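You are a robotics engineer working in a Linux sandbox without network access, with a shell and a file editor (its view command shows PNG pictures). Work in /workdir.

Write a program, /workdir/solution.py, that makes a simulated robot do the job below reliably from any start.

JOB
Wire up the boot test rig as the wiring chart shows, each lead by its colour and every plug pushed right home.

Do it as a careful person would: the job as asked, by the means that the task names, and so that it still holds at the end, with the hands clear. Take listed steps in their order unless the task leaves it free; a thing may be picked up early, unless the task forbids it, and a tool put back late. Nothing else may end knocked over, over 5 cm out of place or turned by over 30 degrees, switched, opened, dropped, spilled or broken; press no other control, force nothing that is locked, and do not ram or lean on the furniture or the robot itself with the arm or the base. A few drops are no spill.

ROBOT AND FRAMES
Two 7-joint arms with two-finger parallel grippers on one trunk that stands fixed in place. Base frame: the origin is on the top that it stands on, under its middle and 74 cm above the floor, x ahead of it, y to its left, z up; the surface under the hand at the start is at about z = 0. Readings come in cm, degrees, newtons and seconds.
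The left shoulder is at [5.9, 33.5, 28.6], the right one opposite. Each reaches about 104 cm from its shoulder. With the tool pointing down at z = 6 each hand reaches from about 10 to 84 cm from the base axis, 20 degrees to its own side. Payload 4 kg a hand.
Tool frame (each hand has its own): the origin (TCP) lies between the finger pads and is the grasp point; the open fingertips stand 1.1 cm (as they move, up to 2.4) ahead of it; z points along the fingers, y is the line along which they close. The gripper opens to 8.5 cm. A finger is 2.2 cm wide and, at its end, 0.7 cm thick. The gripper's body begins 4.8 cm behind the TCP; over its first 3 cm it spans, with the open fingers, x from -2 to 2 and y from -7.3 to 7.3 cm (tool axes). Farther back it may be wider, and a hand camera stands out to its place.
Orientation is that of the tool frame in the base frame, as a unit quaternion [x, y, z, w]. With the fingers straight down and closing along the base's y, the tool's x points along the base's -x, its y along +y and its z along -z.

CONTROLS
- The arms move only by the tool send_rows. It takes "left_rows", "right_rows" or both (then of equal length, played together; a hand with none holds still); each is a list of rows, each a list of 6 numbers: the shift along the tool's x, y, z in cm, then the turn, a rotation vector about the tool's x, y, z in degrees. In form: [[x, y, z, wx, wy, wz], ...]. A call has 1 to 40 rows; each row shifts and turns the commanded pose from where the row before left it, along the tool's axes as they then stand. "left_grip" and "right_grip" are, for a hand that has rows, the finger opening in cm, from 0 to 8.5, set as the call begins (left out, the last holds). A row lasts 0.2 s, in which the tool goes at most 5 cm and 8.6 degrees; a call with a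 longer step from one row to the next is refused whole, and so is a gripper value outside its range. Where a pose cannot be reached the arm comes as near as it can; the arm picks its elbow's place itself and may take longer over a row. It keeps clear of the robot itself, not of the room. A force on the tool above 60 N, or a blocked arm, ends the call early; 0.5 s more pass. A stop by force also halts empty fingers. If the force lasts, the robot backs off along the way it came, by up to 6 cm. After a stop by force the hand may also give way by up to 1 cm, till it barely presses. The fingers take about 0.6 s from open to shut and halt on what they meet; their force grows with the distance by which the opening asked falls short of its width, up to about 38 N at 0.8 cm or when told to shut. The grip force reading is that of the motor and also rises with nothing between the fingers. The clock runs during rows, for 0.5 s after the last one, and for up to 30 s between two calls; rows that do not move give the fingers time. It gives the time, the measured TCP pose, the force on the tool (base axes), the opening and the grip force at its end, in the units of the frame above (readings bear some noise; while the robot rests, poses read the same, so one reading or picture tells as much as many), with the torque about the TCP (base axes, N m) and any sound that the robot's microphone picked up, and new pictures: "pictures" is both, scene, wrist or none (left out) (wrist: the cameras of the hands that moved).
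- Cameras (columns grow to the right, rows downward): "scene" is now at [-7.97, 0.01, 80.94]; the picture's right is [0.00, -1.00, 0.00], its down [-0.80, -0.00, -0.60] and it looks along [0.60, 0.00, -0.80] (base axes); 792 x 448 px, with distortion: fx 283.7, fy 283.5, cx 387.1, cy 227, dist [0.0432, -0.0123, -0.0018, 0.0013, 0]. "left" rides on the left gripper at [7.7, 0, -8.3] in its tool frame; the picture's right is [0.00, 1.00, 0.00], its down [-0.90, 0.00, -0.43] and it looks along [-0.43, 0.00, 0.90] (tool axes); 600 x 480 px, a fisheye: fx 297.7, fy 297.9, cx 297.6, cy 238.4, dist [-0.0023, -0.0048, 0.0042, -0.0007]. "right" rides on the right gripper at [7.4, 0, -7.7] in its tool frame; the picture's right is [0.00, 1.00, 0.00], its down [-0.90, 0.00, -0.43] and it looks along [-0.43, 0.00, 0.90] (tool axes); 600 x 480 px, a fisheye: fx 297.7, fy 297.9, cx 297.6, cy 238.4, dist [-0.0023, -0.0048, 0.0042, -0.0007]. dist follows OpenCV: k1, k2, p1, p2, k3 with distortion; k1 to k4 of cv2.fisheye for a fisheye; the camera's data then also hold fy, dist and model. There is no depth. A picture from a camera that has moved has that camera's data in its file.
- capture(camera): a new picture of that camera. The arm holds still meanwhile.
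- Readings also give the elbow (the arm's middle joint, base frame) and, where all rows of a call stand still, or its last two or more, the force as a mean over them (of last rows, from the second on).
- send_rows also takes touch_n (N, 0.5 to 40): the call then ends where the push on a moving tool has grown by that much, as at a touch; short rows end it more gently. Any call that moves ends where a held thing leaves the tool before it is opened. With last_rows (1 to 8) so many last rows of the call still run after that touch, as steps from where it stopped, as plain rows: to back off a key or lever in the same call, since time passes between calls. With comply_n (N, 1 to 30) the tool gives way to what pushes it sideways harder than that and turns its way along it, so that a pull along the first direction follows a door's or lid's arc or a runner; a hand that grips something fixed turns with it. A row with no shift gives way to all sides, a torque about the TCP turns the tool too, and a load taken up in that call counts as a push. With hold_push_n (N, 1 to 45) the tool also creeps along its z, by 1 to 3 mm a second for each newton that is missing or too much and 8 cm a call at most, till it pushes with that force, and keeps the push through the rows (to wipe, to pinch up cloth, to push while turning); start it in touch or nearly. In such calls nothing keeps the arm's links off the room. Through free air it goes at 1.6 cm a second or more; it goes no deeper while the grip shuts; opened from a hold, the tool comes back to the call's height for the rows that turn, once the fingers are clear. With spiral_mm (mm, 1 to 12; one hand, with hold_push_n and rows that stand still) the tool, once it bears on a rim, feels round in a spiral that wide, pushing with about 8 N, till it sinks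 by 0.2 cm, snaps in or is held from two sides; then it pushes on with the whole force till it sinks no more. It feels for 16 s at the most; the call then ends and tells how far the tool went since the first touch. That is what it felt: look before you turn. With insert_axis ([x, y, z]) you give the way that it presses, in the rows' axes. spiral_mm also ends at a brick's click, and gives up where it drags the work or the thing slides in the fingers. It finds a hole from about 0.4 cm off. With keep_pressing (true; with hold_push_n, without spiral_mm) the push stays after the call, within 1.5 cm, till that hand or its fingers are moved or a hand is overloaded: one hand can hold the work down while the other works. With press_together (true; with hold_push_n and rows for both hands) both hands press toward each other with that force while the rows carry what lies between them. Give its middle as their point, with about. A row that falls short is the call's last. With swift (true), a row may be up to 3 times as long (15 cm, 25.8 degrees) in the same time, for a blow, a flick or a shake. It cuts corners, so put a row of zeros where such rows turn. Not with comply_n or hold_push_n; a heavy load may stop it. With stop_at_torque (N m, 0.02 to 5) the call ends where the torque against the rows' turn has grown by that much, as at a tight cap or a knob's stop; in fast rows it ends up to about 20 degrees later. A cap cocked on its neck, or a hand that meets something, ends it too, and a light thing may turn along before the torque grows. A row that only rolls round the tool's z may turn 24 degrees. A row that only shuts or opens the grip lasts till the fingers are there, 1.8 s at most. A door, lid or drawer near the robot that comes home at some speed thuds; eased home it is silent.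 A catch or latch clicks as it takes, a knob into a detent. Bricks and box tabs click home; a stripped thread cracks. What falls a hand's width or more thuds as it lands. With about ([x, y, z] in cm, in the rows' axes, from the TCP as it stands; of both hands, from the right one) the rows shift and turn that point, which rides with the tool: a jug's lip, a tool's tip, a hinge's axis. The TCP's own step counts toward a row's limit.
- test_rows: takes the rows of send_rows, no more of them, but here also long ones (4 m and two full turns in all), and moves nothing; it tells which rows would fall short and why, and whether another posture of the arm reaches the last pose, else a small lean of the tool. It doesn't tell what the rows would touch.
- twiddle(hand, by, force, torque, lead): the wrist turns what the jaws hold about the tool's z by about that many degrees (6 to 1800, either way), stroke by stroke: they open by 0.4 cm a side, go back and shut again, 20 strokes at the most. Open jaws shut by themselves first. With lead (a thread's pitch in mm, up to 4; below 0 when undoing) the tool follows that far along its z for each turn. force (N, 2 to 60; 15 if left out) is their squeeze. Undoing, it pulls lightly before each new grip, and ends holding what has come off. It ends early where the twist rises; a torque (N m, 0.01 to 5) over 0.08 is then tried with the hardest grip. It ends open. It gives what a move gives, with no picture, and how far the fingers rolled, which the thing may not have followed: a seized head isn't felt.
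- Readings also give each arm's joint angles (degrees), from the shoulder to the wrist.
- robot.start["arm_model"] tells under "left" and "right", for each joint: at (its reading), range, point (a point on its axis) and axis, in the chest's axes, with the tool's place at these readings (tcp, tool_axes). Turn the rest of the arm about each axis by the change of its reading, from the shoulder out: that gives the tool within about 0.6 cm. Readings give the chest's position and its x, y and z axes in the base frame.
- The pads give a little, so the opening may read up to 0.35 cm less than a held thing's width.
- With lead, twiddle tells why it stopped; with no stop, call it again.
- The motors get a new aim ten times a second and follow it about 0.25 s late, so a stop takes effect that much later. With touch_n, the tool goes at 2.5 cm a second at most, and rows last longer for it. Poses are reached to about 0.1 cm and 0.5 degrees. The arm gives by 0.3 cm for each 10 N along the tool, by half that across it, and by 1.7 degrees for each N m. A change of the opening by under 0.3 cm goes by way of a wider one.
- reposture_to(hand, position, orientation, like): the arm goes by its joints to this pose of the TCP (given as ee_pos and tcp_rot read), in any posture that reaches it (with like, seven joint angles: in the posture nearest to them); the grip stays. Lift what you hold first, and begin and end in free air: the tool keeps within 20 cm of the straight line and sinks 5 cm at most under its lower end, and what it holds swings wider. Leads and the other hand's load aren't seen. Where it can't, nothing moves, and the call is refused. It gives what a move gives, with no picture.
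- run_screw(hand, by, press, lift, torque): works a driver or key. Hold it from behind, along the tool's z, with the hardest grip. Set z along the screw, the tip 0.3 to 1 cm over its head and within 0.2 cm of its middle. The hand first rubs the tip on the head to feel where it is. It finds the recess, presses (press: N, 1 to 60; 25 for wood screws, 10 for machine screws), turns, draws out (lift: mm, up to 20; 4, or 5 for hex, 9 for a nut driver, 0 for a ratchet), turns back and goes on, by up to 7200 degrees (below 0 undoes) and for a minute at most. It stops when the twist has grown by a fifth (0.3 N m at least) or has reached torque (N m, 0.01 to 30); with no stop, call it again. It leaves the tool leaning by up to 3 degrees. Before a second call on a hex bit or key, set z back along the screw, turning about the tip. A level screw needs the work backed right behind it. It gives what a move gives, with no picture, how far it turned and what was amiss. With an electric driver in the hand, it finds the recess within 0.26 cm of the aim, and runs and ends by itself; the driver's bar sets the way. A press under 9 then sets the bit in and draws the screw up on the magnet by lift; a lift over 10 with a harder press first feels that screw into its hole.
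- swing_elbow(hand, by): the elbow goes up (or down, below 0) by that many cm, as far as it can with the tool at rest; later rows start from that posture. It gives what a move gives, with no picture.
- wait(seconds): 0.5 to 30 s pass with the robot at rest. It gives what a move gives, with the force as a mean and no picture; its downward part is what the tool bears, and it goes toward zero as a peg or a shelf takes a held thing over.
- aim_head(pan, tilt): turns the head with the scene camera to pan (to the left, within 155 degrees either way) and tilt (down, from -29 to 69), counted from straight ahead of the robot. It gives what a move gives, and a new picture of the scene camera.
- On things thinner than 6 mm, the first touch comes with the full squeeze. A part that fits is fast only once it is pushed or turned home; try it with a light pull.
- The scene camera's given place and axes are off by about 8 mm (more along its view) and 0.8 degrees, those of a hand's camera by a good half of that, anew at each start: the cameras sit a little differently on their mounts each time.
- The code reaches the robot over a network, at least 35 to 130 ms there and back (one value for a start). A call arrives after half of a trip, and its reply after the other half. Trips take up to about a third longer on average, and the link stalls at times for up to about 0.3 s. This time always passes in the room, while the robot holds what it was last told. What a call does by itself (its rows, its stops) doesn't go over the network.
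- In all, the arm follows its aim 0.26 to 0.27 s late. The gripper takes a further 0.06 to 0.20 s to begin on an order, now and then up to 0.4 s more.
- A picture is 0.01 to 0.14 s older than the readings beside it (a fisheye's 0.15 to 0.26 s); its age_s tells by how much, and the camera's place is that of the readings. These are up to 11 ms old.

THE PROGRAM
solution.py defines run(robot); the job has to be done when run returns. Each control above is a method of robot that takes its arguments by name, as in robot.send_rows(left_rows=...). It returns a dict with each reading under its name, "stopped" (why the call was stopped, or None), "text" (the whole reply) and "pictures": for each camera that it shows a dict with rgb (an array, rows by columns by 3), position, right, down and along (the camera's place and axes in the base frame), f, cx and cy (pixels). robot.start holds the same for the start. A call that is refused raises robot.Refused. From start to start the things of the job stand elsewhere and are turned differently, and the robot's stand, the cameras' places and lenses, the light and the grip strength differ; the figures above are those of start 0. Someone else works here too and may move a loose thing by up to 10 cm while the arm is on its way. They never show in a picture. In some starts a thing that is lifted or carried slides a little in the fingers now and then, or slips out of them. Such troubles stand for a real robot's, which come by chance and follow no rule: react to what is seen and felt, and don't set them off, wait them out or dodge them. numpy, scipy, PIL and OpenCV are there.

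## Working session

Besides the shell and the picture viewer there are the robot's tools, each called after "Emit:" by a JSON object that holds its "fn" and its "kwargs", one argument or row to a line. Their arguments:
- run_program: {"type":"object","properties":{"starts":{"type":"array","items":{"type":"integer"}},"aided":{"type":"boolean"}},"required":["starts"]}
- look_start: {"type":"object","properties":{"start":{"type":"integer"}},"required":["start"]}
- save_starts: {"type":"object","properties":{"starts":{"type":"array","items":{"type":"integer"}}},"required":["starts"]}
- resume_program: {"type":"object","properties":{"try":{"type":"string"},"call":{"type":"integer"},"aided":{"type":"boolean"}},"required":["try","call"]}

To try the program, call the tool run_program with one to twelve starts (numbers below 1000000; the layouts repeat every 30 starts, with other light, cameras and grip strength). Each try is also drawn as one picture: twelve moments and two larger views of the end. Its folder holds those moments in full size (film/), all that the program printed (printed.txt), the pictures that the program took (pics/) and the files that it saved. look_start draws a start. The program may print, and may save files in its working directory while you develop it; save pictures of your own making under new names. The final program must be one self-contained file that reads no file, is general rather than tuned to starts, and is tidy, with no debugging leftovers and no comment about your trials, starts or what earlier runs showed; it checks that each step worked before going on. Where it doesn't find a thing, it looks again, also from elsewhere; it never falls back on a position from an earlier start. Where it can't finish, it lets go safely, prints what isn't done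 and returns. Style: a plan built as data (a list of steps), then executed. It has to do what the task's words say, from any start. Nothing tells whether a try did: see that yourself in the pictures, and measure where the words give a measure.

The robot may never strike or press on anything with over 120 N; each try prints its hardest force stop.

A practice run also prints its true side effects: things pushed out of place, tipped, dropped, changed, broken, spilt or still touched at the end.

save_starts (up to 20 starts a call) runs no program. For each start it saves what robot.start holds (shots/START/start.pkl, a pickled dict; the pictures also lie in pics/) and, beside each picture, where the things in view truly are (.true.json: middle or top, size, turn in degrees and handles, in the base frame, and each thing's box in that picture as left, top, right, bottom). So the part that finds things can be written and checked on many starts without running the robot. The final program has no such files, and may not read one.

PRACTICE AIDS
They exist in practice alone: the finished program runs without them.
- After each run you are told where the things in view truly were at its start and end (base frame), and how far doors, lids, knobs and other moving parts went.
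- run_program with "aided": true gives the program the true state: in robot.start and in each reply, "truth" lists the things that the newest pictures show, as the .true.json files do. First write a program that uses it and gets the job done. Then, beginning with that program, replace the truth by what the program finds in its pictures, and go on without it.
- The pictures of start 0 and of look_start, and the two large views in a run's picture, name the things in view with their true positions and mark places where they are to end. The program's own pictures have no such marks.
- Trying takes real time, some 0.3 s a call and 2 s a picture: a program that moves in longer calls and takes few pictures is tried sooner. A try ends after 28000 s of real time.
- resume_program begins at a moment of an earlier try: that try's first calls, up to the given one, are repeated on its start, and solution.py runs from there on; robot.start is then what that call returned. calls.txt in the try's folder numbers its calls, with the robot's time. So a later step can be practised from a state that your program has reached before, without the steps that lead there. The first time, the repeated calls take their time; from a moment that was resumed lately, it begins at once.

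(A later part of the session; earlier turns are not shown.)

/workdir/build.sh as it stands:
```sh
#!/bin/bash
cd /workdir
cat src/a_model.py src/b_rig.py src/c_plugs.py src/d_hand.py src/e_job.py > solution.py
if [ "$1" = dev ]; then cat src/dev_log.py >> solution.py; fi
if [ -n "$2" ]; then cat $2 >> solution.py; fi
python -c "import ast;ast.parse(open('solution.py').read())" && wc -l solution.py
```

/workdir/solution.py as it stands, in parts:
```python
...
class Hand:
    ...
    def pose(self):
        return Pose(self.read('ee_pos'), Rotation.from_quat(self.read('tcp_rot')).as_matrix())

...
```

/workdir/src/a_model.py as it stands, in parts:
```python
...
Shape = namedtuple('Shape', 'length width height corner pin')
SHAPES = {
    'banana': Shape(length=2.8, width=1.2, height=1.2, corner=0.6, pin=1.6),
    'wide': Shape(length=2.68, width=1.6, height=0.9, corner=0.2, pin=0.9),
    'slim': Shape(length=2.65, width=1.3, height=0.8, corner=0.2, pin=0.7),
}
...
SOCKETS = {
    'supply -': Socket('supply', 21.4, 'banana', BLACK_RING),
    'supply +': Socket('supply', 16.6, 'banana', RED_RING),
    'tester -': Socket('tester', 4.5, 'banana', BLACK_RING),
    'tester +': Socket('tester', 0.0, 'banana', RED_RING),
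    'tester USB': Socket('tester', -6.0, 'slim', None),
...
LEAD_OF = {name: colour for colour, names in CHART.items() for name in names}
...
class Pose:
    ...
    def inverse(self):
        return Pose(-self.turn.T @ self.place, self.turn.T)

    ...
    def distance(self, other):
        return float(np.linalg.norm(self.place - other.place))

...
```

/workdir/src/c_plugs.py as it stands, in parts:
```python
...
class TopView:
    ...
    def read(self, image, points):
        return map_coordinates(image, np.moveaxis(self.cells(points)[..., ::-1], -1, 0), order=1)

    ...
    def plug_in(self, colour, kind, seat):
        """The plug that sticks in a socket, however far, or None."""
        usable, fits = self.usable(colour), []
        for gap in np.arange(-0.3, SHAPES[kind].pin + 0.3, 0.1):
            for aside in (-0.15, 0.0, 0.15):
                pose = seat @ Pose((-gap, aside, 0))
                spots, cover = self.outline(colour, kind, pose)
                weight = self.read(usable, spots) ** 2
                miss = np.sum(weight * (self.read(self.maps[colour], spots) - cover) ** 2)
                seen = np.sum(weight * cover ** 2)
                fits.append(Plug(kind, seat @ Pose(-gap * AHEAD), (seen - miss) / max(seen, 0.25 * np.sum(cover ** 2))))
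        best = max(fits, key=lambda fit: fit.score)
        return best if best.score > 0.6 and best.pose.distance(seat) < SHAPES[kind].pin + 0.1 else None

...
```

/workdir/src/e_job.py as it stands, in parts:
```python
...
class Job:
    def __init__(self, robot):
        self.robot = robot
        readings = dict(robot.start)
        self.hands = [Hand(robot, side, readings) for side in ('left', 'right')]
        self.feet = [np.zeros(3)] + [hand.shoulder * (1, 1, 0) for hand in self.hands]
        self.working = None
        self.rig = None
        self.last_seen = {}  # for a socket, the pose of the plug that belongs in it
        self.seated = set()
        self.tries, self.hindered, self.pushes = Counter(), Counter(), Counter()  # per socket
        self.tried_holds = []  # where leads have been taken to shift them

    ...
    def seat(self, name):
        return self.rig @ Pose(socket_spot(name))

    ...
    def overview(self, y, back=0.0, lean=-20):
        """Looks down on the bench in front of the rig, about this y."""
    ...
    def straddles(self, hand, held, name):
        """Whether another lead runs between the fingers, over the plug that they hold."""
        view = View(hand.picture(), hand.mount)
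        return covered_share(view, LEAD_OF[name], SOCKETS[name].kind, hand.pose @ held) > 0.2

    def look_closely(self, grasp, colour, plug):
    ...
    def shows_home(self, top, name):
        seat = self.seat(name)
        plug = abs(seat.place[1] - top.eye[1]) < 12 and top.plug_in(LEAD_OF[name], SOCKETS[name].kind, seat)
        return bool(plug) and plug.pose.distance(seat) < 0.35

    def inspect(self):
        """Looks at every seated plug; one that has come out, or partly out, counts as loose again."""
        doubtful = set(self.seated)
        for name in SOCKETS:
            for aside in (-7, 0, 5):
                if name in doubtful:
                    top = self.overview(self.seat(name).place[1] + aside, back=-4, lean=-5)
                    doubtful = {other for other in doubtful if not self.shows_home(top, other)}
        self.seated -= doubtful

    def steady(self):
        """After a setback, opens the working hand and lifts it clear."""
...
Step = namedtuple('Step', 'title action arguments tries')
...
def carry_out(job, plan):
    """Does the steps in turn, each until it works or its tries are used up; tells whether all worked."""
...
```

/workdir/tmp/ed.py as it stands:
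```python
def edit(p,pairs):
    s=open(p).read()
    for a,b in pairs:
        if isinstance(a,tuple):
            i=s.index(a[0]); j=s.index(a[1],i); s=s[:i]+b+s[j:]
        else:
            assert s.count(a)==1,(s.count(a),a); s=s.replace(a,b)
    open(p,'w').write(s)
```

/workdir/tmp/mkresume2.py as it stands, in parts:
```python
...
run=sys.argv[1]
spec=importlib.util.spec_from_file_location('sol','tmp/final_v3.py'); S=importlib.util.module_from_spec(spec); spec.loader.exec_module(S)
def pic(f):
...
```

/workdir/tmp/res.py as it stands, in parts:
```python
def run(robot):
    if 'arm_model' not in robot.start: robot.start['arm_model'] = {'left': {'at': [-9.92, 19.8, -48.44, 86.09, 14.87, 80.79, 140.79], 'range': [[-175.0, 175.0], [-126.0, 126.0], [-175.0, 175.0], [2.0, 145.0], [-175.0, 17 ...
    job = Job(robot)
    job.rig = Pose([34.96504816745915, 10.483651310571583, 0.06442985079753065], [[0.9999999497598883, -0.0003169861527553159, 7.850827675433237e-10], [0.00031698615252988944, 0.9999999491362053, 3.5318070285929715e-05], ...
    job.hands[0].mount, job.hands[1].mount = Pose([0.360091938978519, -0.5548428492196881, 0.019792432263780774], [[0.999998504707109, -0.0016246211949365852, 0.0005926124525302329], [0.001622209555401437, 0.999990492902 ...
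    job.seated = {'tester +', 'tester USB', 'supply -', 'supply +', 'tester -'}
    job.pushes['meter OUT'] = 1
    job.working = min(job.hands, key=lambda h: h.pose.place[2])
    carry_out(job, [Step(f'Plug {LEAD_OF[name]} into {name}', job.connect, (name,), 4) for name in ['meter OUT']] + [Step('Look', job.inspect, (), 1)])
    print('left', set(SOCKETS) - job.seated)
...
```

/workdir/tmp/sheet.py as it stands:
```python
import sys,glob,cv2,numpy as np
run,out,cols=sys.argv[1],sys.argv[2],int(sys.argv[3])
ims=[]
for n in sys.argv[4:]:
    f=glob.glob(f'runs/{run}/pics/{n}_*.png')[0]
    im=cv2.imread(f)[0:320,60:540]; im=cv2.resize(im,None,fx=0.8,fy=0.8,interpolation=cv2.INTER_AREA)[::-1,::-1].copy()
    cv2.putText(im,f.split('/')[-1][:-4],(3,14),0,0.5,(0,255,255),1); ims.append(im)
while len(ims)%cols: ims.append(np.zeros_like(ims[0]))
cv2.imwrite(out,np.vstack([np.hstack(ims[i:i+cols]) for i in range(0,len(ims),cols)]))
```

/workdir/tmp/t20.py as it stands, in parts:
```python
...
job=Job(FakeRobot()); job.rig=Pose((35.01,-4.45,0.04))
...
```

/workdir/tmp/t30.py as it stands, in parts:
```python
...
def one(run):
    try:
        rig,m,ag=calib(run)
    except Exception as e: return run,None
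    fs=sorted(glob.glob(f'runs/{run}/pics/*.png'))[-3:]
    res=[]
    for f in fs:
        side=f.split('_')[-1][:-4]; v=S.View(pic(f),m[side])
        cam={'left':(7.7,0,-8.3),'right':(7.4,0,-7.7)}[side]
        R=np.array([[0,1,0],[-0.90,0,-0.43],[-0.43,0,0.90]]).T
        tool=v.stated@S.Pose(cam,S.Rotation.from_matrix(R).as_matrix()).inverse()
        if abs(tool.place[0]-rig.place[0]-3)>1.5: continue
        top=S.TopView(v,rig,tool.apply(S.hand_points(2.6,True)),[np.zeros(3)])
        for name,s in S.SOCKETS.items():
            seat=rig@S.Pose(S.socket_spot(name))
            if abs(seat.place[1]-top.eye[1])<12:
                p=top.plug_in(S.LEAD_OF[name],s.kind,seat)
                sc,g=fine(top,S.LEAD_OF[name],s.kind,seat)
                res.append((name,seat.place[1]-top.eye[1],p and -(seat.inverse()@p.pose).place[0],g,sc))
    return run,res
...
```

```bash
cd /workdir && cp tmp/final_v2.py solution.py; cut -c1-230 runs/043_start280/log.txt | head -32
```

```text
   > connect meter OUT 
   > overview -6.616171229306099 
      .  443.8 r n5 [33.91 -6.59 17.05] yaw 0 w 2.56 F [ 0.2 -0.6 -0.3] q [ 14  35 -32  95   4  70 135]
      .  444.7 r n1 [33.93 -6.6  17.04] yaw 0 w 2.56 F [ 0.7 -0.5 -0.2] q [ 14  35 -32  95   4  70 135] SNAP 1
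   > loose_plugs blue 
     plug meter OUT wide [27.85 -3.47  0.45] -7 score 0.99 true wide err [ 0.03 -0.05 -0.35] -2.0 tilt 73
      .  447.1 r n7 [25.76 -3.24 11.51] yaw -7 w 2.56 F [-1.  -0.3 -0.4] q [ 49  23 -19 122  26  36  86]
      .  447.9 r n1 [25.76 -3.25 11.52] yaw -7 w 2.56 F [-0.8  0.6  0.1] q [ 48  23 -19 122  26  36  86] SNAP 2
   > take 1.6 
      .  449.6 r n5 [25.87 -3.19  3.83] yaw -5 w 2.56 F [-0.5  0.  -0.5] q [ 55  34 -10 126  37  22  77]
      .  451.0 r n4 [25.9  -3.17  2.93] yaw -5 w 2.56 F [-0.9  0.5  0.3] q [ 56  35  -9 126  38  20  76]
      .  452.2 r n1 [25.9  -3.17  2.93] yaw -5 w 1.87 F [ 0.  -0.9 -0.2] q [ 56  35  -9 126  38  20  76]
      .  453.7 r n6 [25.91 -3.28  2.55] yaw -5 w 1.87 F [-0.2 -0.1  1.1] q [ 56  35  -8 126  38  19  76] STOP stopped in row 4 (right hand): the force on the tool changed by as muc
      .  454.6 r n1 [25.92 -3.19  3.09] yaw -5 w 1.87 F [-0.2 -0.5  0.1] q [ 56  35  -9 126  38  20  76]
      .  456.3 r n1 [25.91 -3.19  3.07] yaw -5 w 1.6 F [ 1.  -0.8  0.6] q [ 56  35  -9 126  38  20  76]
      .  458.3 r n7 [25.83 -3.21  2.56] yaw -5 w 1.6 F [-2.7  0.3  7.2] q [ 57  35  -7 127  39  19  75]
      .  459.3 r n1 [25.86 -3.24  2.56] yaw -5 w 1.6 F [-3.2  0.5  7.7] q [ 57  35  -7 127  39  19  75]
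     took True aim [25.89 -3.24  2.49]
      .  460.1 r n1 [25.87 -3.24  2.56] yaw -5 w 1.6 F [-2.  -0.3  7. ] q [ 57  35  -7 127  39  19  75] SNAP 3
     COVERED blue wide 0.000 snap 3
      .  467.1 r n10 [31.59 -6.69  6.77] yaw -0 w 1.6 F [-0.6  0.7 -1.1] q [ 38  30 -17 125  36  26  95]
      .  467.9 r n1 [31.5  -6.58  7.13] yaw -0 w 1.6 F [-0.6 -0.5 -0.2] q [ 38  29 -18 125  35  26  95]
      .  468.8 r n1 [31.46 -6.55  7.21] yaw -0 w 1.6 F [0.  0.5 0. ] q [ 38  29 -18 125  35  27  95] SNAP 4
   TRUTH {'name': 'blue wide usb plug', 'centre': [32.1, -6.6, 5.2], 'size': [1.6, 0.9, 4.5], 'yaw': -90.0, 'tilt': 86, 'foot_top_z': [4.6, 5.8]}
   > push_home meter OUT False 
      .  473.1 r n2 [33.16 -6.63  7.3 ] yaw 0 w 1.6 F [-1.8 -0.2  0.2] q [ 30  32 -23 120  31  32 104] STOP stopped in row 2 (right hand): it sank and bears again, or is held fro HEARD snap TEXT time: 473.1 | left_ee_pos: [50.04, 
     GAP meter OUT | -0.204 | snap | [[0.72, 0.0, 0.11]]
      .  474.9 r n13 [33.15 -6.63  7.3 ] yaw 0 w 1.6 F [0.  0.4 0.3] q [ 30  32 -23 120  31  32 104] STOP stopped in row 6 (right hand): the force on the tool changed by as muc
      .  475.9 r n1 [33.16 -6.62  7.3 ] yaw 0 w 2.57 F [ 0.1 -0.4 -0.4] q [ 29  32 -24 119  30  32 105]
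      .  477.5 r n5 [32.53 -6.55 15.32] yaw 0 w 2.57 F [ 0.3 -0.1  0. ] q [ 23  23 -32 115  21  46 113]
   > inspect 
   > overview 24.883826812437803 
```

```bash
cd /workdir && python tmp/mkresume2.py 039_start195 "supply -,tester -" "supply +,tester +" 5 && cat >> tmp/res.py <<'E'
_i = Job.__init__
def i2(self, robot):
    _i(self, robot)
    self.tries['supply +'] = 1; self.hindered['supply +'] = 1
    self.last_seen['supply +'] = Pose((33.0, -3.6, 0.6))
Job.__init__ = i2
E
./build.sh dev tmp/res.py
```

```text
[ 4.00159981e+01 -9.49514923e+00  3.49919843e-02] -0.017698873302319357 {'left': 25, 'right': 18}
1322 solution.py
```

Emit:
{"fn": "resume_program", "kwargs": {
  "try": "039_start195",
  "call": 135,
  "aided": true
}}

```text
start 195: the program ran to its end; ended at 450 s after 124 calls; force stops 0; side effects: none; picture: runs/044_start195/film.png
truly, at the start (base frame, cm): black lead middle [29.3, 22.3, 0.2]; black banana plug middle [39.0, 27.7, 0.6], turned -85.0 degrees; black banana plug middle [39.8, 18.7, 0.6], turned -85.0 degrees; red lead middle [21.1, -2.7, 0.2]; red banana plug middle [32.2, -4.2, 0.6], turned -122.0 degrees; red banana plug middle [27.4, -11.9, 0.6], turned -122.0 degrees; blue lead middle [24.8, -20.5, 0.2]; blue slim usb plug middle [35.3, -18.3, 0.4], turned -103.0 degrees; blue wide usb plug middle [33.4, -27.1, 0.5], turned -103.0 degrees; white lead middle [19.4, -35.8, 0.2]; white slim usb plug middle [29.9, -37.5, 0.4], turned -125.0 degrees; white wide usb plug middle [24.9, -45.0, 0.5], turned -125.0 degrees
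truly, at the end (base frame, cm): black lead middle [29.8, 2.5, 4.1]; black banana plug middle [38.9, 11.9, 5.0], turned -90.0 degrees; black banana plug middle [38.8, -5.0, 5.0], turned -90.0 degrees; red lead middle [29.5, -0.8, 3.4]; red banana plug middle [39.0, 7.1, 5.0], turned -90.0 degrees; red banana plug middle [39.0, -9.5, 5.0], turned -91.0 degrees; blue lead middle [24.8, -20.5, 0.2]; blue slim usb plug middle [35.3, -18.3, 0.4], turned -103.0 degrees; blue wide usb plug middle [33.4, -27.1, 0.5], turned -103.0 degrees; white lead middle [19.4, -35.8, 0.2]; white slim usb plug middle [29.9, -37.5, 0.4], turned -125.0 degrees; white wide usb plug middle [24.9, -45.0, 0.5], turned -125.0 degrees
Plug red into supply +: its plug didn't snap in
Plug red into supply +: the fingers couldn't get at its plug
Plug red into supply +: the fingers couldn't get at its plug
left {'meter OUT', 'tester USB', 'meter IN', 'charger 5V'}
```

```bash
cd /workdir && cp tmp/final_v2.py solution.py; grep -vE "^      \. " runs/044_start195/log.txt | cut -c1-200 | head -70; ls runs/044_start195/pics/*.png | sed 's/.*\///' | tr '\n' ' '
```

```text
   > connect supply + 
   > overview 2.6114266296445208 
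   > loose_plugs red 
     plug supply + banana [33.02 -4.77  0.6 ] -35 score 0.96 true banana err [0.08 0.04 0.  ] -0.7 tilt 90
     plug tester + banana [ 28.36 -12.37   0.6 ] -32 score 0.95 true banana err [0.07 0.11 0.  ] -0.3 tilt 90
   > plug_in red banana 
     in socket red None
   > take 1.2 
     took True aim [31.18 -3.49  2.49]
     COVERED red banana 0.182 snap 3
   > push_home supply + False 
     GAP supply + | 0.271 | None | [[0.62, 0.0, 0.18]]
   > lay_aside supply + 
Plug red into supply +: its plug didn't snap in
   > steady 
   > connect supply + 
   > overview 2.7504266296445206 
   > loose_plugs red 
     plug supply + banana [36.27  5.11  0.6 ] -2 score 0.98 true banana err [0.06 0.06 0.  ] 0.8 tilt 90
     plug tester + banana [ 28.14 -12.68   0.6 ] -61 score 0.97 true banana err [0.03 0.03 0.  ] -0.6 tilt 90
   > plug_in red banana 
     in socket red None
   > shift supply + by_cable=True 
   > take 0.4 
     took True aim [31.92  5.26  2.36]
   < shift cpu 7.9
Plug red into supply +: the fingers couldn't get at its plug
   > steady 
   > connect supply + 
   > overview 5.7050722635899085 
   > loose_plugs red 
     plug supply + banana [32.02 -1.16  0.6 ] -11 score 0.97 true banana err [0.03 0.04 0.  ] 0.0 tilt 90
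     plug tester + banana [ 28.64 -11.87   0.6 ] -34 score 0.93 true banana err [-0.04  0.07  0.  ] -0.4 tilt 90
   > plug_in red banana 
     in socket red None
   > take 1.2 
     took True aim [30.02 -0.84  2.49]
     COVERED red banana 0.747 snap 8
   > shift supply + by_cable=False 
   > take 1.2 
     took True aim [30.2  -0.8   2.36]
   < shift cpu 6.8
Plug red into supply +: the fingers couldn't get at its plug
   > steady 
   > connect supply + 
   > overview 4.3221406485058775 
   > loose_plugs red 
     plug supply + banana [30.03 -5.33  0.6 ] -17 score 0.98 true banana err [-0.05  0.05  0.  ] -0.0 tilt 90
     plug tester + banana [ 28.61 -11.42   0.6 ] -19 score 0.95 true banana err [0.03 0.12 0.  ] 0.4 tilt 90
   > plug_in red banana 
     in socket red None
   > take 1.2 
     took True aim [28.07 -4.75  2.49]
     COVERED red banana 0.000 snap 11
   > push_home supply + False 
     GAP supply + | -0.102 | snap | [[1.76, -0.05, 0.16]]
   > connect tester + 
   > overview -10.843591403791535 
   > loose_plugs red 
     plug tester + banana [ 28.37 -12.29   0.6 ] -53 score 0.98 true banana err [0.03 0.06 0.  ] -0.4 tilt 90
   > take 1.2 
     took True aim [ 27.17 -10.7    2.49]
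     COVERED red banana 0.000 snap 14
   > push_home tester + False 
     GAP tester + | -0.106 | snap | [[0.73, -0.02, 0.12]]
   > inspect 
   > overview 4.904755202278915 
   > plug_in red banana 
     in socket red (np.float32(0.97), 0.1, 'true banana err [0.12 0.   0.04] -0.0 tilt 90')
   > plug_in black banana 
168_left.png 171_left.png 179_left.png 194_left.png 197_left.png 217_left.png 220_left.png 230_left.png 250_left.png 253_left.png 263_left.png 274_left.png 277_left.png 285_left.png 295_left.png 300_right.png 
```

```bash
cd /workdir && grep -A12 "> inspect" runs/044_start195/log.txt | cut -c1-200 | head -3;  grep "in socket" runs/044_start195/log.txt | tail -4 | cut -c1-200; python tmp/sheet.py 044_start195 tmp/s044.png 4 171 179 194 197 217 220 230 250 253 263 295 300; grep -E "F \[" runs/044_start195/log.txt | sed -n 14,32p | cut -c1-150
```

```text
   > inspect 
   > overview 4.904755202278915 
      .  440.9 l n5 [42.92  4.98 17.11] yaw 0 w 2.62 F [ 0.1  0.6 -0.2] q [  8  39 -45  90  25  66 122]
     in socket red (np.float32(0.97), 0.1, 'true banana err [0.12 0.   0.04] -0.0 tilt 90')
     in socket black (np.float32(0.89), 0.1, 'true banana err [0.22 0.   0.04] -0.0 tilt 90')
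     in socket black (np.float32(0.84), 0.1, 'true banana err [0.12 0.   0.04] -0.0 tilt 90')
     in socket red (np.float32(0.94), 0.1, 'true banana err [0.12 0.02 0.03] 1.0 tilt 89')
      .  274.1 l n5 [35.24  7.09  7.16] yaw -0 w 1.2 F [-0.1  0.7  0.5] q [ 20  35 -31 117  34  35 105]
      .  278.5 l n6 [33.91  5.15  6.  ] yaw -0 w 1.2 F [ 0.7  0.  -0.4] q [ 32  34 -24 120  42  30  91]
      .  280.2 l n3 [33.89  5.19  3.3 ] yaw 0 w 1.2 F [-0.4  0.  -0.1] q [ 35  37 -20 121  47  25  86]
      .  281.9 l n5 [33.96  5.17  2.57] yaw 0 w 1.2 F [0.2 0.5 0.1] q [ 36  38 -19 121  48  24  85] STOP stopped in row 5 (left hand): the force on th
      .  283.5 l n1 [33.96  5.17  2.57] yaw 0 w 2.23 F [-0.4  0.2  0.1] q [ 36  38 -19 121  48  24  85]
      .  285.1 l n5 [33.37  5.17 10.61] yaw 0 w 2.23 F [ 0.5  0.2 -0.7] q [ 27  29 -31 118  36  37  96]
      .  286.4 l n1 [33.37  5.17 10.57] yaw 0 w 2.64 F [ 0.4  0.5 -0.5] q [ 27  29 -31 118  36  37  96]
      .  287.2 l n1 [33.4   5.15 11.48] yaw 0 w 2.64 F [-0.4  0.  -0.5] q [ 26  28 -32 118  35  39  98]
      .  289.0 l n6 [39.03  2.78 17.  ] yaw 0 w 2.64 F [-0.2  0.  -0.3] q [ 12  45 -42  81  14  78 127]
      .  289.8 l n1 [39.03  2.76 16.96] yaw 0 w 2.64 F [ 0.3  0.6 -0.4] q [ 12  45 -42  81  14  77 127] SNAP 4
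      .  292.3 l n7 [34.19  5.1  11.44] yaw -2 w 2.24 F [-0.1  0.1 -0.5] q [ 24  29 -34 117  36  39 100]
      .  293.1 l n1 [34.21  5.11 11.49] yaw -2 w 2.24 F [ 0.2 -0.2  0.2] q [ 24  29 -34 117  36  39 100] SNAP 5
      .  302.2 l n2 [31.92  5.23 16.61] yaw -2 w 2.24 F [-0.4  0.   0.1] q [ 16  25 -41 110  21  52 114]
      .  304.4 l n8 [31.84  5.48  3.61] yaw -2 w 1.44 F [-0.2 -0.3 -0.4] q [ 26  39 -29 118  36  31 100]
      .  305.2 l n1 [31.92  5.25  3.77] yaw -2 w 1.44 F [ 0.1 -0.2 -0.1] q [ 26  39 -29 118  36  32 100]
      .  306.8 l n5 [31.92  5.16  2.77] yaw -2 w 1.44 F [0.  0.1 0.4] q [ 27  40 -28 118  37  30 100]
      .  307.8 l n1 [31.92  5.17  2.77] yaw -2 w 0.69 F [-0.6 -0.1 -0.3] q [ 27  40 -28 118  37  30 100]
      .  309.5 l n6 [31.91  5.19  2.44] yaw -2 w 0.68 F [-0.3 -0.6  0.1] q [ 28  41 -27 118  38  30  99] STOP stopped in row 5 (left hand): the force 
      .  310.5 l n1 [31.91  5.19  2.44] yaw -2 w 0.62 F [ 0.   0.1 -0.4] q [ 28  41 -27 118  38  30  99]
```

View /workdir/tmp/s044.png

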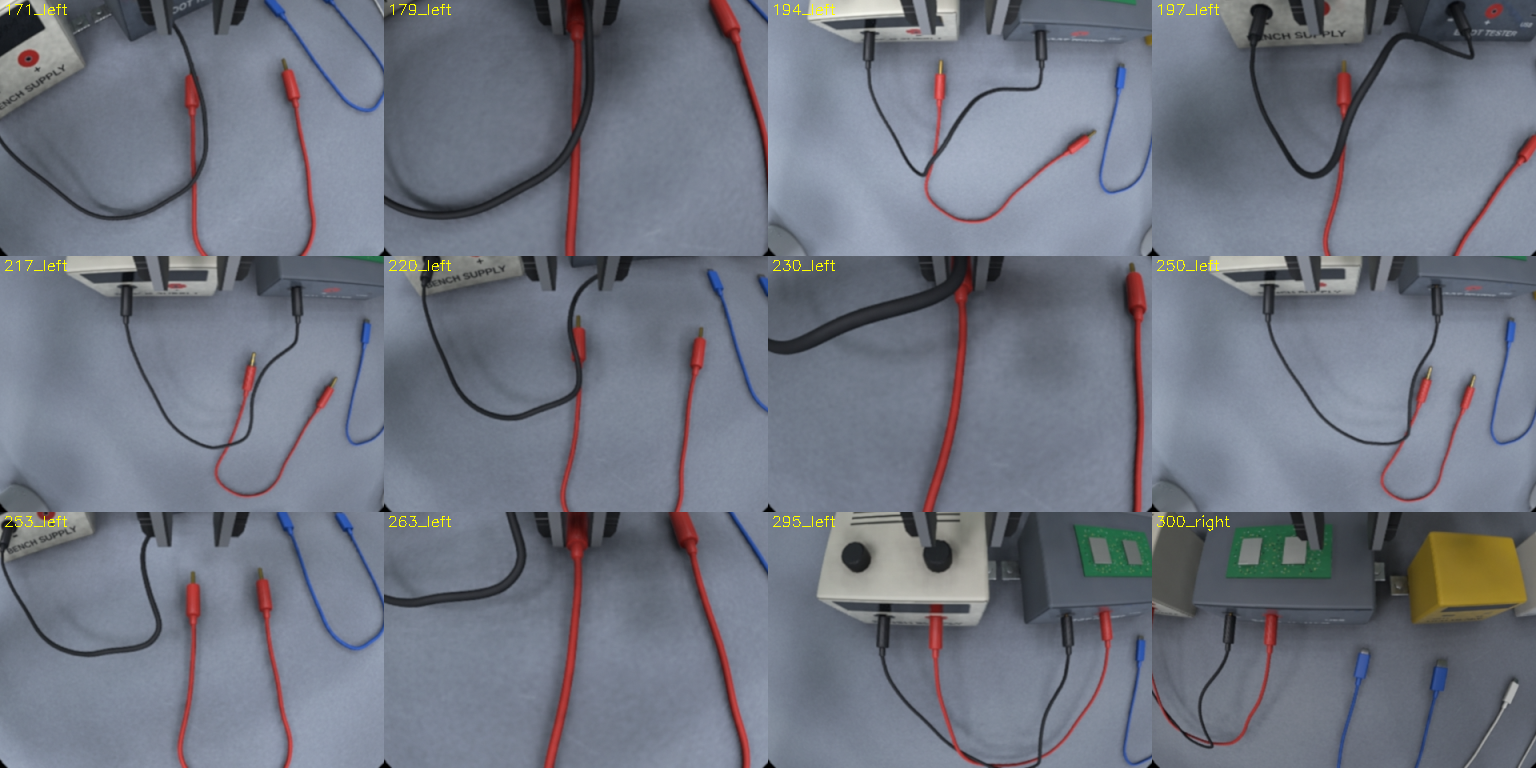

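```bash
cd /workdir && tail -12 runs/044_start195/calls.txt | tr '\n' ';'; python tmp/mkresume2.py 039_start195 "supply -,tester -,supply +,tester +" "x" 1 && python - <<'E'
s=open('tmp/res.py').read()
i=s.index("    carry_out(job")
s=s[:i]+'''    for name in ('tester -', 'supply -', 'supply +'):
        job.seated.discard(name)
        top = job.overview(job.seat(name).place[1])
        plug = top.plug_in(LEAD_OF[name], 'banana', job.seat(name))
        carry_out(job, [Step('again ' + name, job.push_again, (top, plug, name), 1)])
'''
open('tmp/res.py','w').write(s)
E
./build.sh dev tmp/res.py
```

```text
248 435.0 s send_rows;249 436.5 s send_rows;250 437.7 s send_rows;251 439.3 s send_rows;252 439.4 s test_rows;253 440.9 s send_rows;254 441.7 s send_rows;255 443.7 s send_rows;256 446.2 s reposture_to;257 446.2 s test_rows;258 449.0 s send_rows;259 449.8 s send_rows;[ 4.00159981e+01 -9.49514923e+00  3.49919843e-02] -0.017698873302319357 {'left': 25, 'right': 18}
1319 solution.py
```

Emit:
{"fn": "resume_program", "kwargs": {
  "try": "044_start195",
  "call": 259,
  "aided": true
}}

```text
start 195: the program ran to its end; ended at 529 s after 35 calls; force stops 0; side effects: none; picture: runs/045_start195/film.png
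truly, at the start (base frame, cm): black lead middle [29.3, 22.3, 0.2]; black banana plug middle [39.0, 27.7, 0.6], turned -85.0 degrees; black banana plug middle [39.8, 18.7, 0.6], turned -85.0 degrees; red lead middle [21.1, -2.7, 0.2]; red banana plug middle [32.2, -4.2, 0.6], turned -122.0 degrees; red banana plug middle [27.4, -11.9, 0.6], turned -122.0 degrees; blue lead middle [24.8, -20.5, 0.2]; blue slim usb plug middle [35.3, -18.3, 0.4], turned -103.0 degrees; blue wide usb plug middle [33.4, -27.1, 0.5], turned -103.0 degrees; white lead middle [19.4, -35.8, 0.2]; white slim usb plug middle [29.9, -37.5, 0.4], turned -125.0 degrees; white wide usb plug middle [24.9, -45.0, 0.5], turned -125.0 degrees
truly, at the end (base frame, cm): black lead middle [29.9, 2.6, 4.1]; black banana plug middle [39.0, 11.9, 5.0], turned -90.0 degrees; black banana plug middle [39.0, -5.0, 5.0], turned -90.0 degrees; red lead middle [29.5, -0.9, 3.4]; red banana plug middle [39.0, 7.1, 5.0], turned -90.0 degrees; red banana plug middle [39.0, -9.5, 5.0], turned -90.0 degrees; blue lead middle [24.8, -20.5, 0.2]; blue slim usb plug middle [35.3, -18.3, 0.4], turned -103.0 degrees; blue wide usb plug middle [33.4, -27.1, 0.5], turned -103.0 degrees; white lead middle [19.4, -35.8, 0.2]; white slim usb plug middle [29.9, -37.5, 0.4], turned -125.0 degrees; white wide usb plug middle [24.9, -45.0, 0.5], turned -125.0 degrees
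```

```bash
cd /workdir && cp tmp/final_v2.py solution.py; cut -c1-190 runs/045_start195/log.txt | head -60
```

```text
   > overview -4.995243988388929 
      .  451.4 r n4 [38.76 -4.83 16.99] yaw -0 w 2.55 F [-0.1 -0.2  0.1] q [ 16  40 -29  84   5  75 136]
      .  452.2 r n1 [38.78 -4.88 17.  ] yaw -0 w 2.55 F [ 0.   0.3 -0.2] q [ 16  40 -29  85   5  75 136] SNAP 1
   > plug_in black banana 
     in socket black (np.float32(0.94), 0.1, 'true banana err [0.12 0.   0.04] -0.0 tilt 90')
   > push_again tester - 
   > park right
      .  454.2 r n6 [42.29 -5.14 39.88] yaw -0 w 2.96 F [ 0.5 -0.5 -0.5] q [ 19  37 -31  45   4 116 135]
      .  463.2 l n32 [37.66 -5.24  8.92] yaw -0 w 2.22 F [-0.1  0.  -0.2] q [ 38  40 -24  99  32  44 100]
      .  465.0 l n6 [37.53 -4.91  6.87] yaw -0 w 2.22 F [-0.5 -0.5 -0.8] q [ 39  41 -23 100  34  42  98]
      .  466.0 l n1 [37.48 -4.98  6.95] yaw -0 w 1.18 F [-1.5 -1.6  0.4] q [ 39  41 -23 100  34  42  98]
   > push_home tester - True 
      .  471.9 l n2 [38.11 -5.05  7.  ] yaw 0 w 1.16 F [ 0.1 -1.  -2. ] q [ 33  46 -29  92  27  51 108] STOP stopped in row 2 (left hand): it sank and bears again, or is held from TEXT time:
     GAP tester - | -0.221 | None | [[0.6, -0.09, 0.03]]
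      .  473.5 l n13 [38.1  -5.05  7.  ] yaw 0 w 1.16 F [ 0.4  1.2 -0.6] q [ 33  46 -29  92  27  51 107] STOP stopped in row 5 (left hand): the force on the tool changed by as much
      .  474.5 l n1 [38.1  -5.05  7.  ] yaw 0 w 2.22 F [-0.4 -0.3 -0.4] q [ 33  46 -29  92  27  51 107]
      .  476.1 l n5 [37.54 -5.03 15.13] yaw 0 w 2.22 F [-0.3 -0.4 -0.3] q [ 31  39 -33  88  23  61 110]
   > overview 11.904755202278915 
      .  477.8 l n5 [39.08 11.95 16.97] yaw -0 w 2.65 F [ 0.8  1.  -0.3] q [  1  39 -40  91  12  74 137]
      .  478.6 l n1 [39.08 11.9  16.94] yaw -0 w 2.65 F [-0.1  0.   0.1] q [  1  39 -40  91  12  74 137] SNAP 2
   > plug_in black banana 
     in socket black (np.float32(0.9), 0.2, 'true banana err [0.32 0.   0.04] -0.0 tilt 90')
   > push_again supply - 
      .  481.2 l n9 [37.9  12.02  8.74] yaw -0 w 2.24 F [0.5 1.1 0.3] q [ 18  29 -26 122  37  30 108]
      .  482.8 l n5 [37.87 11.83  6.8 ] yaw -0 w 2.24 F [ 0.  -0.3  0.5] q [ 21  31 -23 123  40  27 104]
      .  483.8 l n1 [37.85 11.86  6.79] yaw -0 w 1.16 F [-0.3  1.1 -0.4] q [ 21  31 -23 123  40  27 104]
   > push_home supply - True 
      .  497.6 l n2 [38.08 12.    6.95] yaw -1 w 1.16 F [-1.2 -0.7 -0.6] q [ 12  34 -30 120  35  32 114] STOP stopped in row 2 (left hand): it sank and bears again, or is held from TEXT time
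     GAP supply - | -0.278 | None | [[0.22, 0.11, 0.15]]
      .  499.1 l n13 [38.07 11.99  6.94] yaw -1 w 1.16 F [ 0.  -0.3 -1. ] q [ 12  34 -30 120  35  32 113] STOP stopped in row 5 (left hand): the force on the tool changed by as much
      .  500.3 l n1 [38.08 11.99  6.93] yaw -1 w 2.23 F [ 0.3  0.9 -0.5] q [ 12  34 -30 119  35  32 114]
      .  501.9 l n5 [37.43 12.03 15.04] yaw -1 w 2.23 F [-0.1  0.3  0.7] q [  4  25 -40 115  25  45 122]
   > overview 7.104755432148403 
      .  503.9 l n5 [39.01  7.18 16.82] yaw -0 w 2.64 F [-0.2 -0.2 -0.2] q [  6  43 -42  86  14  76 131]
      .  504.6 l n1 [39.    7.18 16.81] yaw -0 w 2.64 F [-1.1 -0.9 -0.1] q [  6  43 -42  86  14  76 131] SNAP 3
   > plug_in red banana 
     in socket red (np.float32(0.98), 0.1, 'true banana err [0.12 0.   0.04] -0.0 tilt 90')
   > push_again supply + 
      .  507.2 l n9 [37.9   6.99  8.95] yaw 0 w 2.19 F [0.7 0.2 0.1] q [ 21  33 -30 116  39  36 101]
      .  509.0 l n6 [37.82  7.17  6.76] yaw 0 w 2.19 F [ 0.1  0.2 -0.3] q [ 24  35 -27 118  43  32  97]
      .  510.0 l n1 [37.78  7.1   6.74] yaw 0 w 1.2 F [-0.1 -3.1  0.1] q [ 24  35 -27 118  43  32  97]
   > push_home supply + True 
      .  525.0 l n2 [37.93  7.17  6.9 ] yaw -0 w 1.2 F [-1.1 -1.3  0. ] q [ 16  36 -33 116  38  34 105] STOP stopped in row 2 (left hand): it sank and bears again, or is held from TEXT time:
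     GAP supply + | -0.121 | None | [[0.14, 0.05, 0.11]]
      .  526.8 l n13 [37.92  7.17  6.89] yaw -0 w 1.2 F [0.4 0.3 0.5] q [ 17  36 -33 116  39  34 104] STOP stopped in row 6 (left hand): the force on the tool changed by as much
      .  527.8 l n1 [37.93  7.16  6.89] yaw -0 w 2.23 F [-0.1  0.4  0.2] q [ 16  37 -33 116  38  34 105]
      .  529.4 l n5 [37.24  7.17 14.9 ] yaw -0 w 2.23 F [ 0.6 -0.1 -0.7] q [ 10  28 -42 111  28  46 113]
```

```bash
cd /workdir && python - <<'E'
import sys; sys.path.insert(0,'tmp')
from ed import edit
edit('src/a_model.py',[("'banana': Shape(length=2.8,","'banana': Shape(length=2.7,")])
edit('src/c_plugs.py',[('''        for gap in np.arange(-0.3, SHAPES[kind].pin + 0.3, 0.1):
''','''        for gap in np.arange(-0.3, SHAPES[kind].pin + 0.3, 0.05):
''')])
edit('src/e_job.py',[
('hand.pose @ held) > 0.2\n','hand.pose @ held) > 0.1\n'),
('''        self.seated = set()
''','''        self.seated, self.redone = set(), set()
'''),
('''        seat = self.seat(name)
        plug = abs(seat.place[1] - top.eye[1]) < 12 and top.plug_in(LEAD_OF[name], SOCKETS[name].kind, seat)
        return bool(plug) and plug.pose.distance(seat) < 0.35
''','''        """The first look is stricter than the camera is exact; a second push by feel then settles it."""
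        seat = self.seat(name)
        plug = abs(seat.place[1] - top.eye[1]) < 12 and top.plug_in(LEAD_OF[name], SOCKETS[name].kind, seat)
        return bool(plug) and -(seat.inverse() @ plug.pose).place[0] < (0.28 if name in self.redone else 0.13)
'''),
('''        self.seated -= doubtful
''','''        self.seated -= doubtful
        self.redone |= doubtful
'''),
])
E
./build.sh && cp solution.py tmp/cand.py && cp tmp/final_v2.py solution.py && sed -i "s#tmp/final_v3.py#tmp/cand.py#" tmp/mkresume2.py && sed -i 's/sc,g=fine(top,S.LEAD_OF\[name\],s.kind,seat)/sc,g=(p.score,-(seat.inverse()@p.pose).place[0]) if p else (0,9)/' tmp/t30.py && sed -i 's/Pool(4)/Pool(2)/' tmp/t30.py && time OMP_NUM_THREADS=1 timeout 570 python tmp/t30.py 039 037 031 030 2>&1 | sed 's/np.float[0-9]*//g'
```

```text
1217 solution.py
supply - 45 mean -0.008 sd 0.042 min -0.10 top [('160', 7, (0.1), (0.1), (0.89)), ('195', 7, (0.05), (0.05), (0.9)), ('149', 7, (0.05), (0.05), (0.93)), ('145', 7, (0.05), (0.05), (0.96))]
supply + 45 mean 0.012 sd 0.041 min -0.10 top [('195', 2, (0.15), (0.15), (0.91)), ('145', 2, (0.05), (0.05), (0.96)), ('198', 2, (0.05), (0.05), (0.97)), ('148', 2, (0.05), (0.05), (0.96))]
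tester - 89 mean -0.002 sd 0.047 min -0.10 top [('132', 12, (0.2), (0.2), (0.92)), ('124', 12, (0.15), (0.15), (0.92)), ('153', 12, (0.1), (0.1), (0.91)), ('191', 11, (0.05), (0.05), (0.85))]
tester + 45 mean -0.001 sd 0.049 min -0.10 top [('132', 7, (0.15), (0.15), (0.93)), ('160', 6, (0.15), (0.15), (0.97)), ('124', 7, (0.1), (0.1), (0.96)), ('153', 7, (0.1), (0.1), (0.96))]
tester USB 45 mean 0.022 sd 0.044 min -0.05 top [('132', 1, (0.15), (0.15), (0.97)), ('124', 1, (0.15), (0.15), (0.96)), ('191', 1, (0.1), (0.1), (0.98)), ('153', 1, (0.1), (0.1), (0.94))]
meter OUT 90 mean -0.029 sd 0.043 min -0.15 top [('132', -10, (0.1), (0.1), (0.98)), ('152', 10, (0.05), (0.05), (0.96)), ('191', -10, (0.05), (0.05), (0.97)), ('220', 12, (0.05), (0.05), (0.95))]
meter IN 45 mean -0.017 sd 0.046 min -0.10 top [('220', 7, (0.05), (0.05), (0.92)), ('250', 6, (0.05), (0.05), (0.92)), ('153', 6, (0.05), (0.05), (0.94)), ('191', 5, (0.05), (0.05), (0.92))]
charger 5V 45 mean -0.036 sd 0.047 min -0.10 top [('152', -7, (0.05), (0.05), (0.96)), ('139', -6, (0.05), (0.05), (0.93)), ('195', -7, (0.05), (0.05), (0.92)), ('220', -5, (0.05), (0.05), (0.95))]
real	1m14.076s
user	2m19.241s
sys	0m1.008s
```

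```bash
cd /workdir && ./build.sh dev
```

```text
1308 solution.py
```

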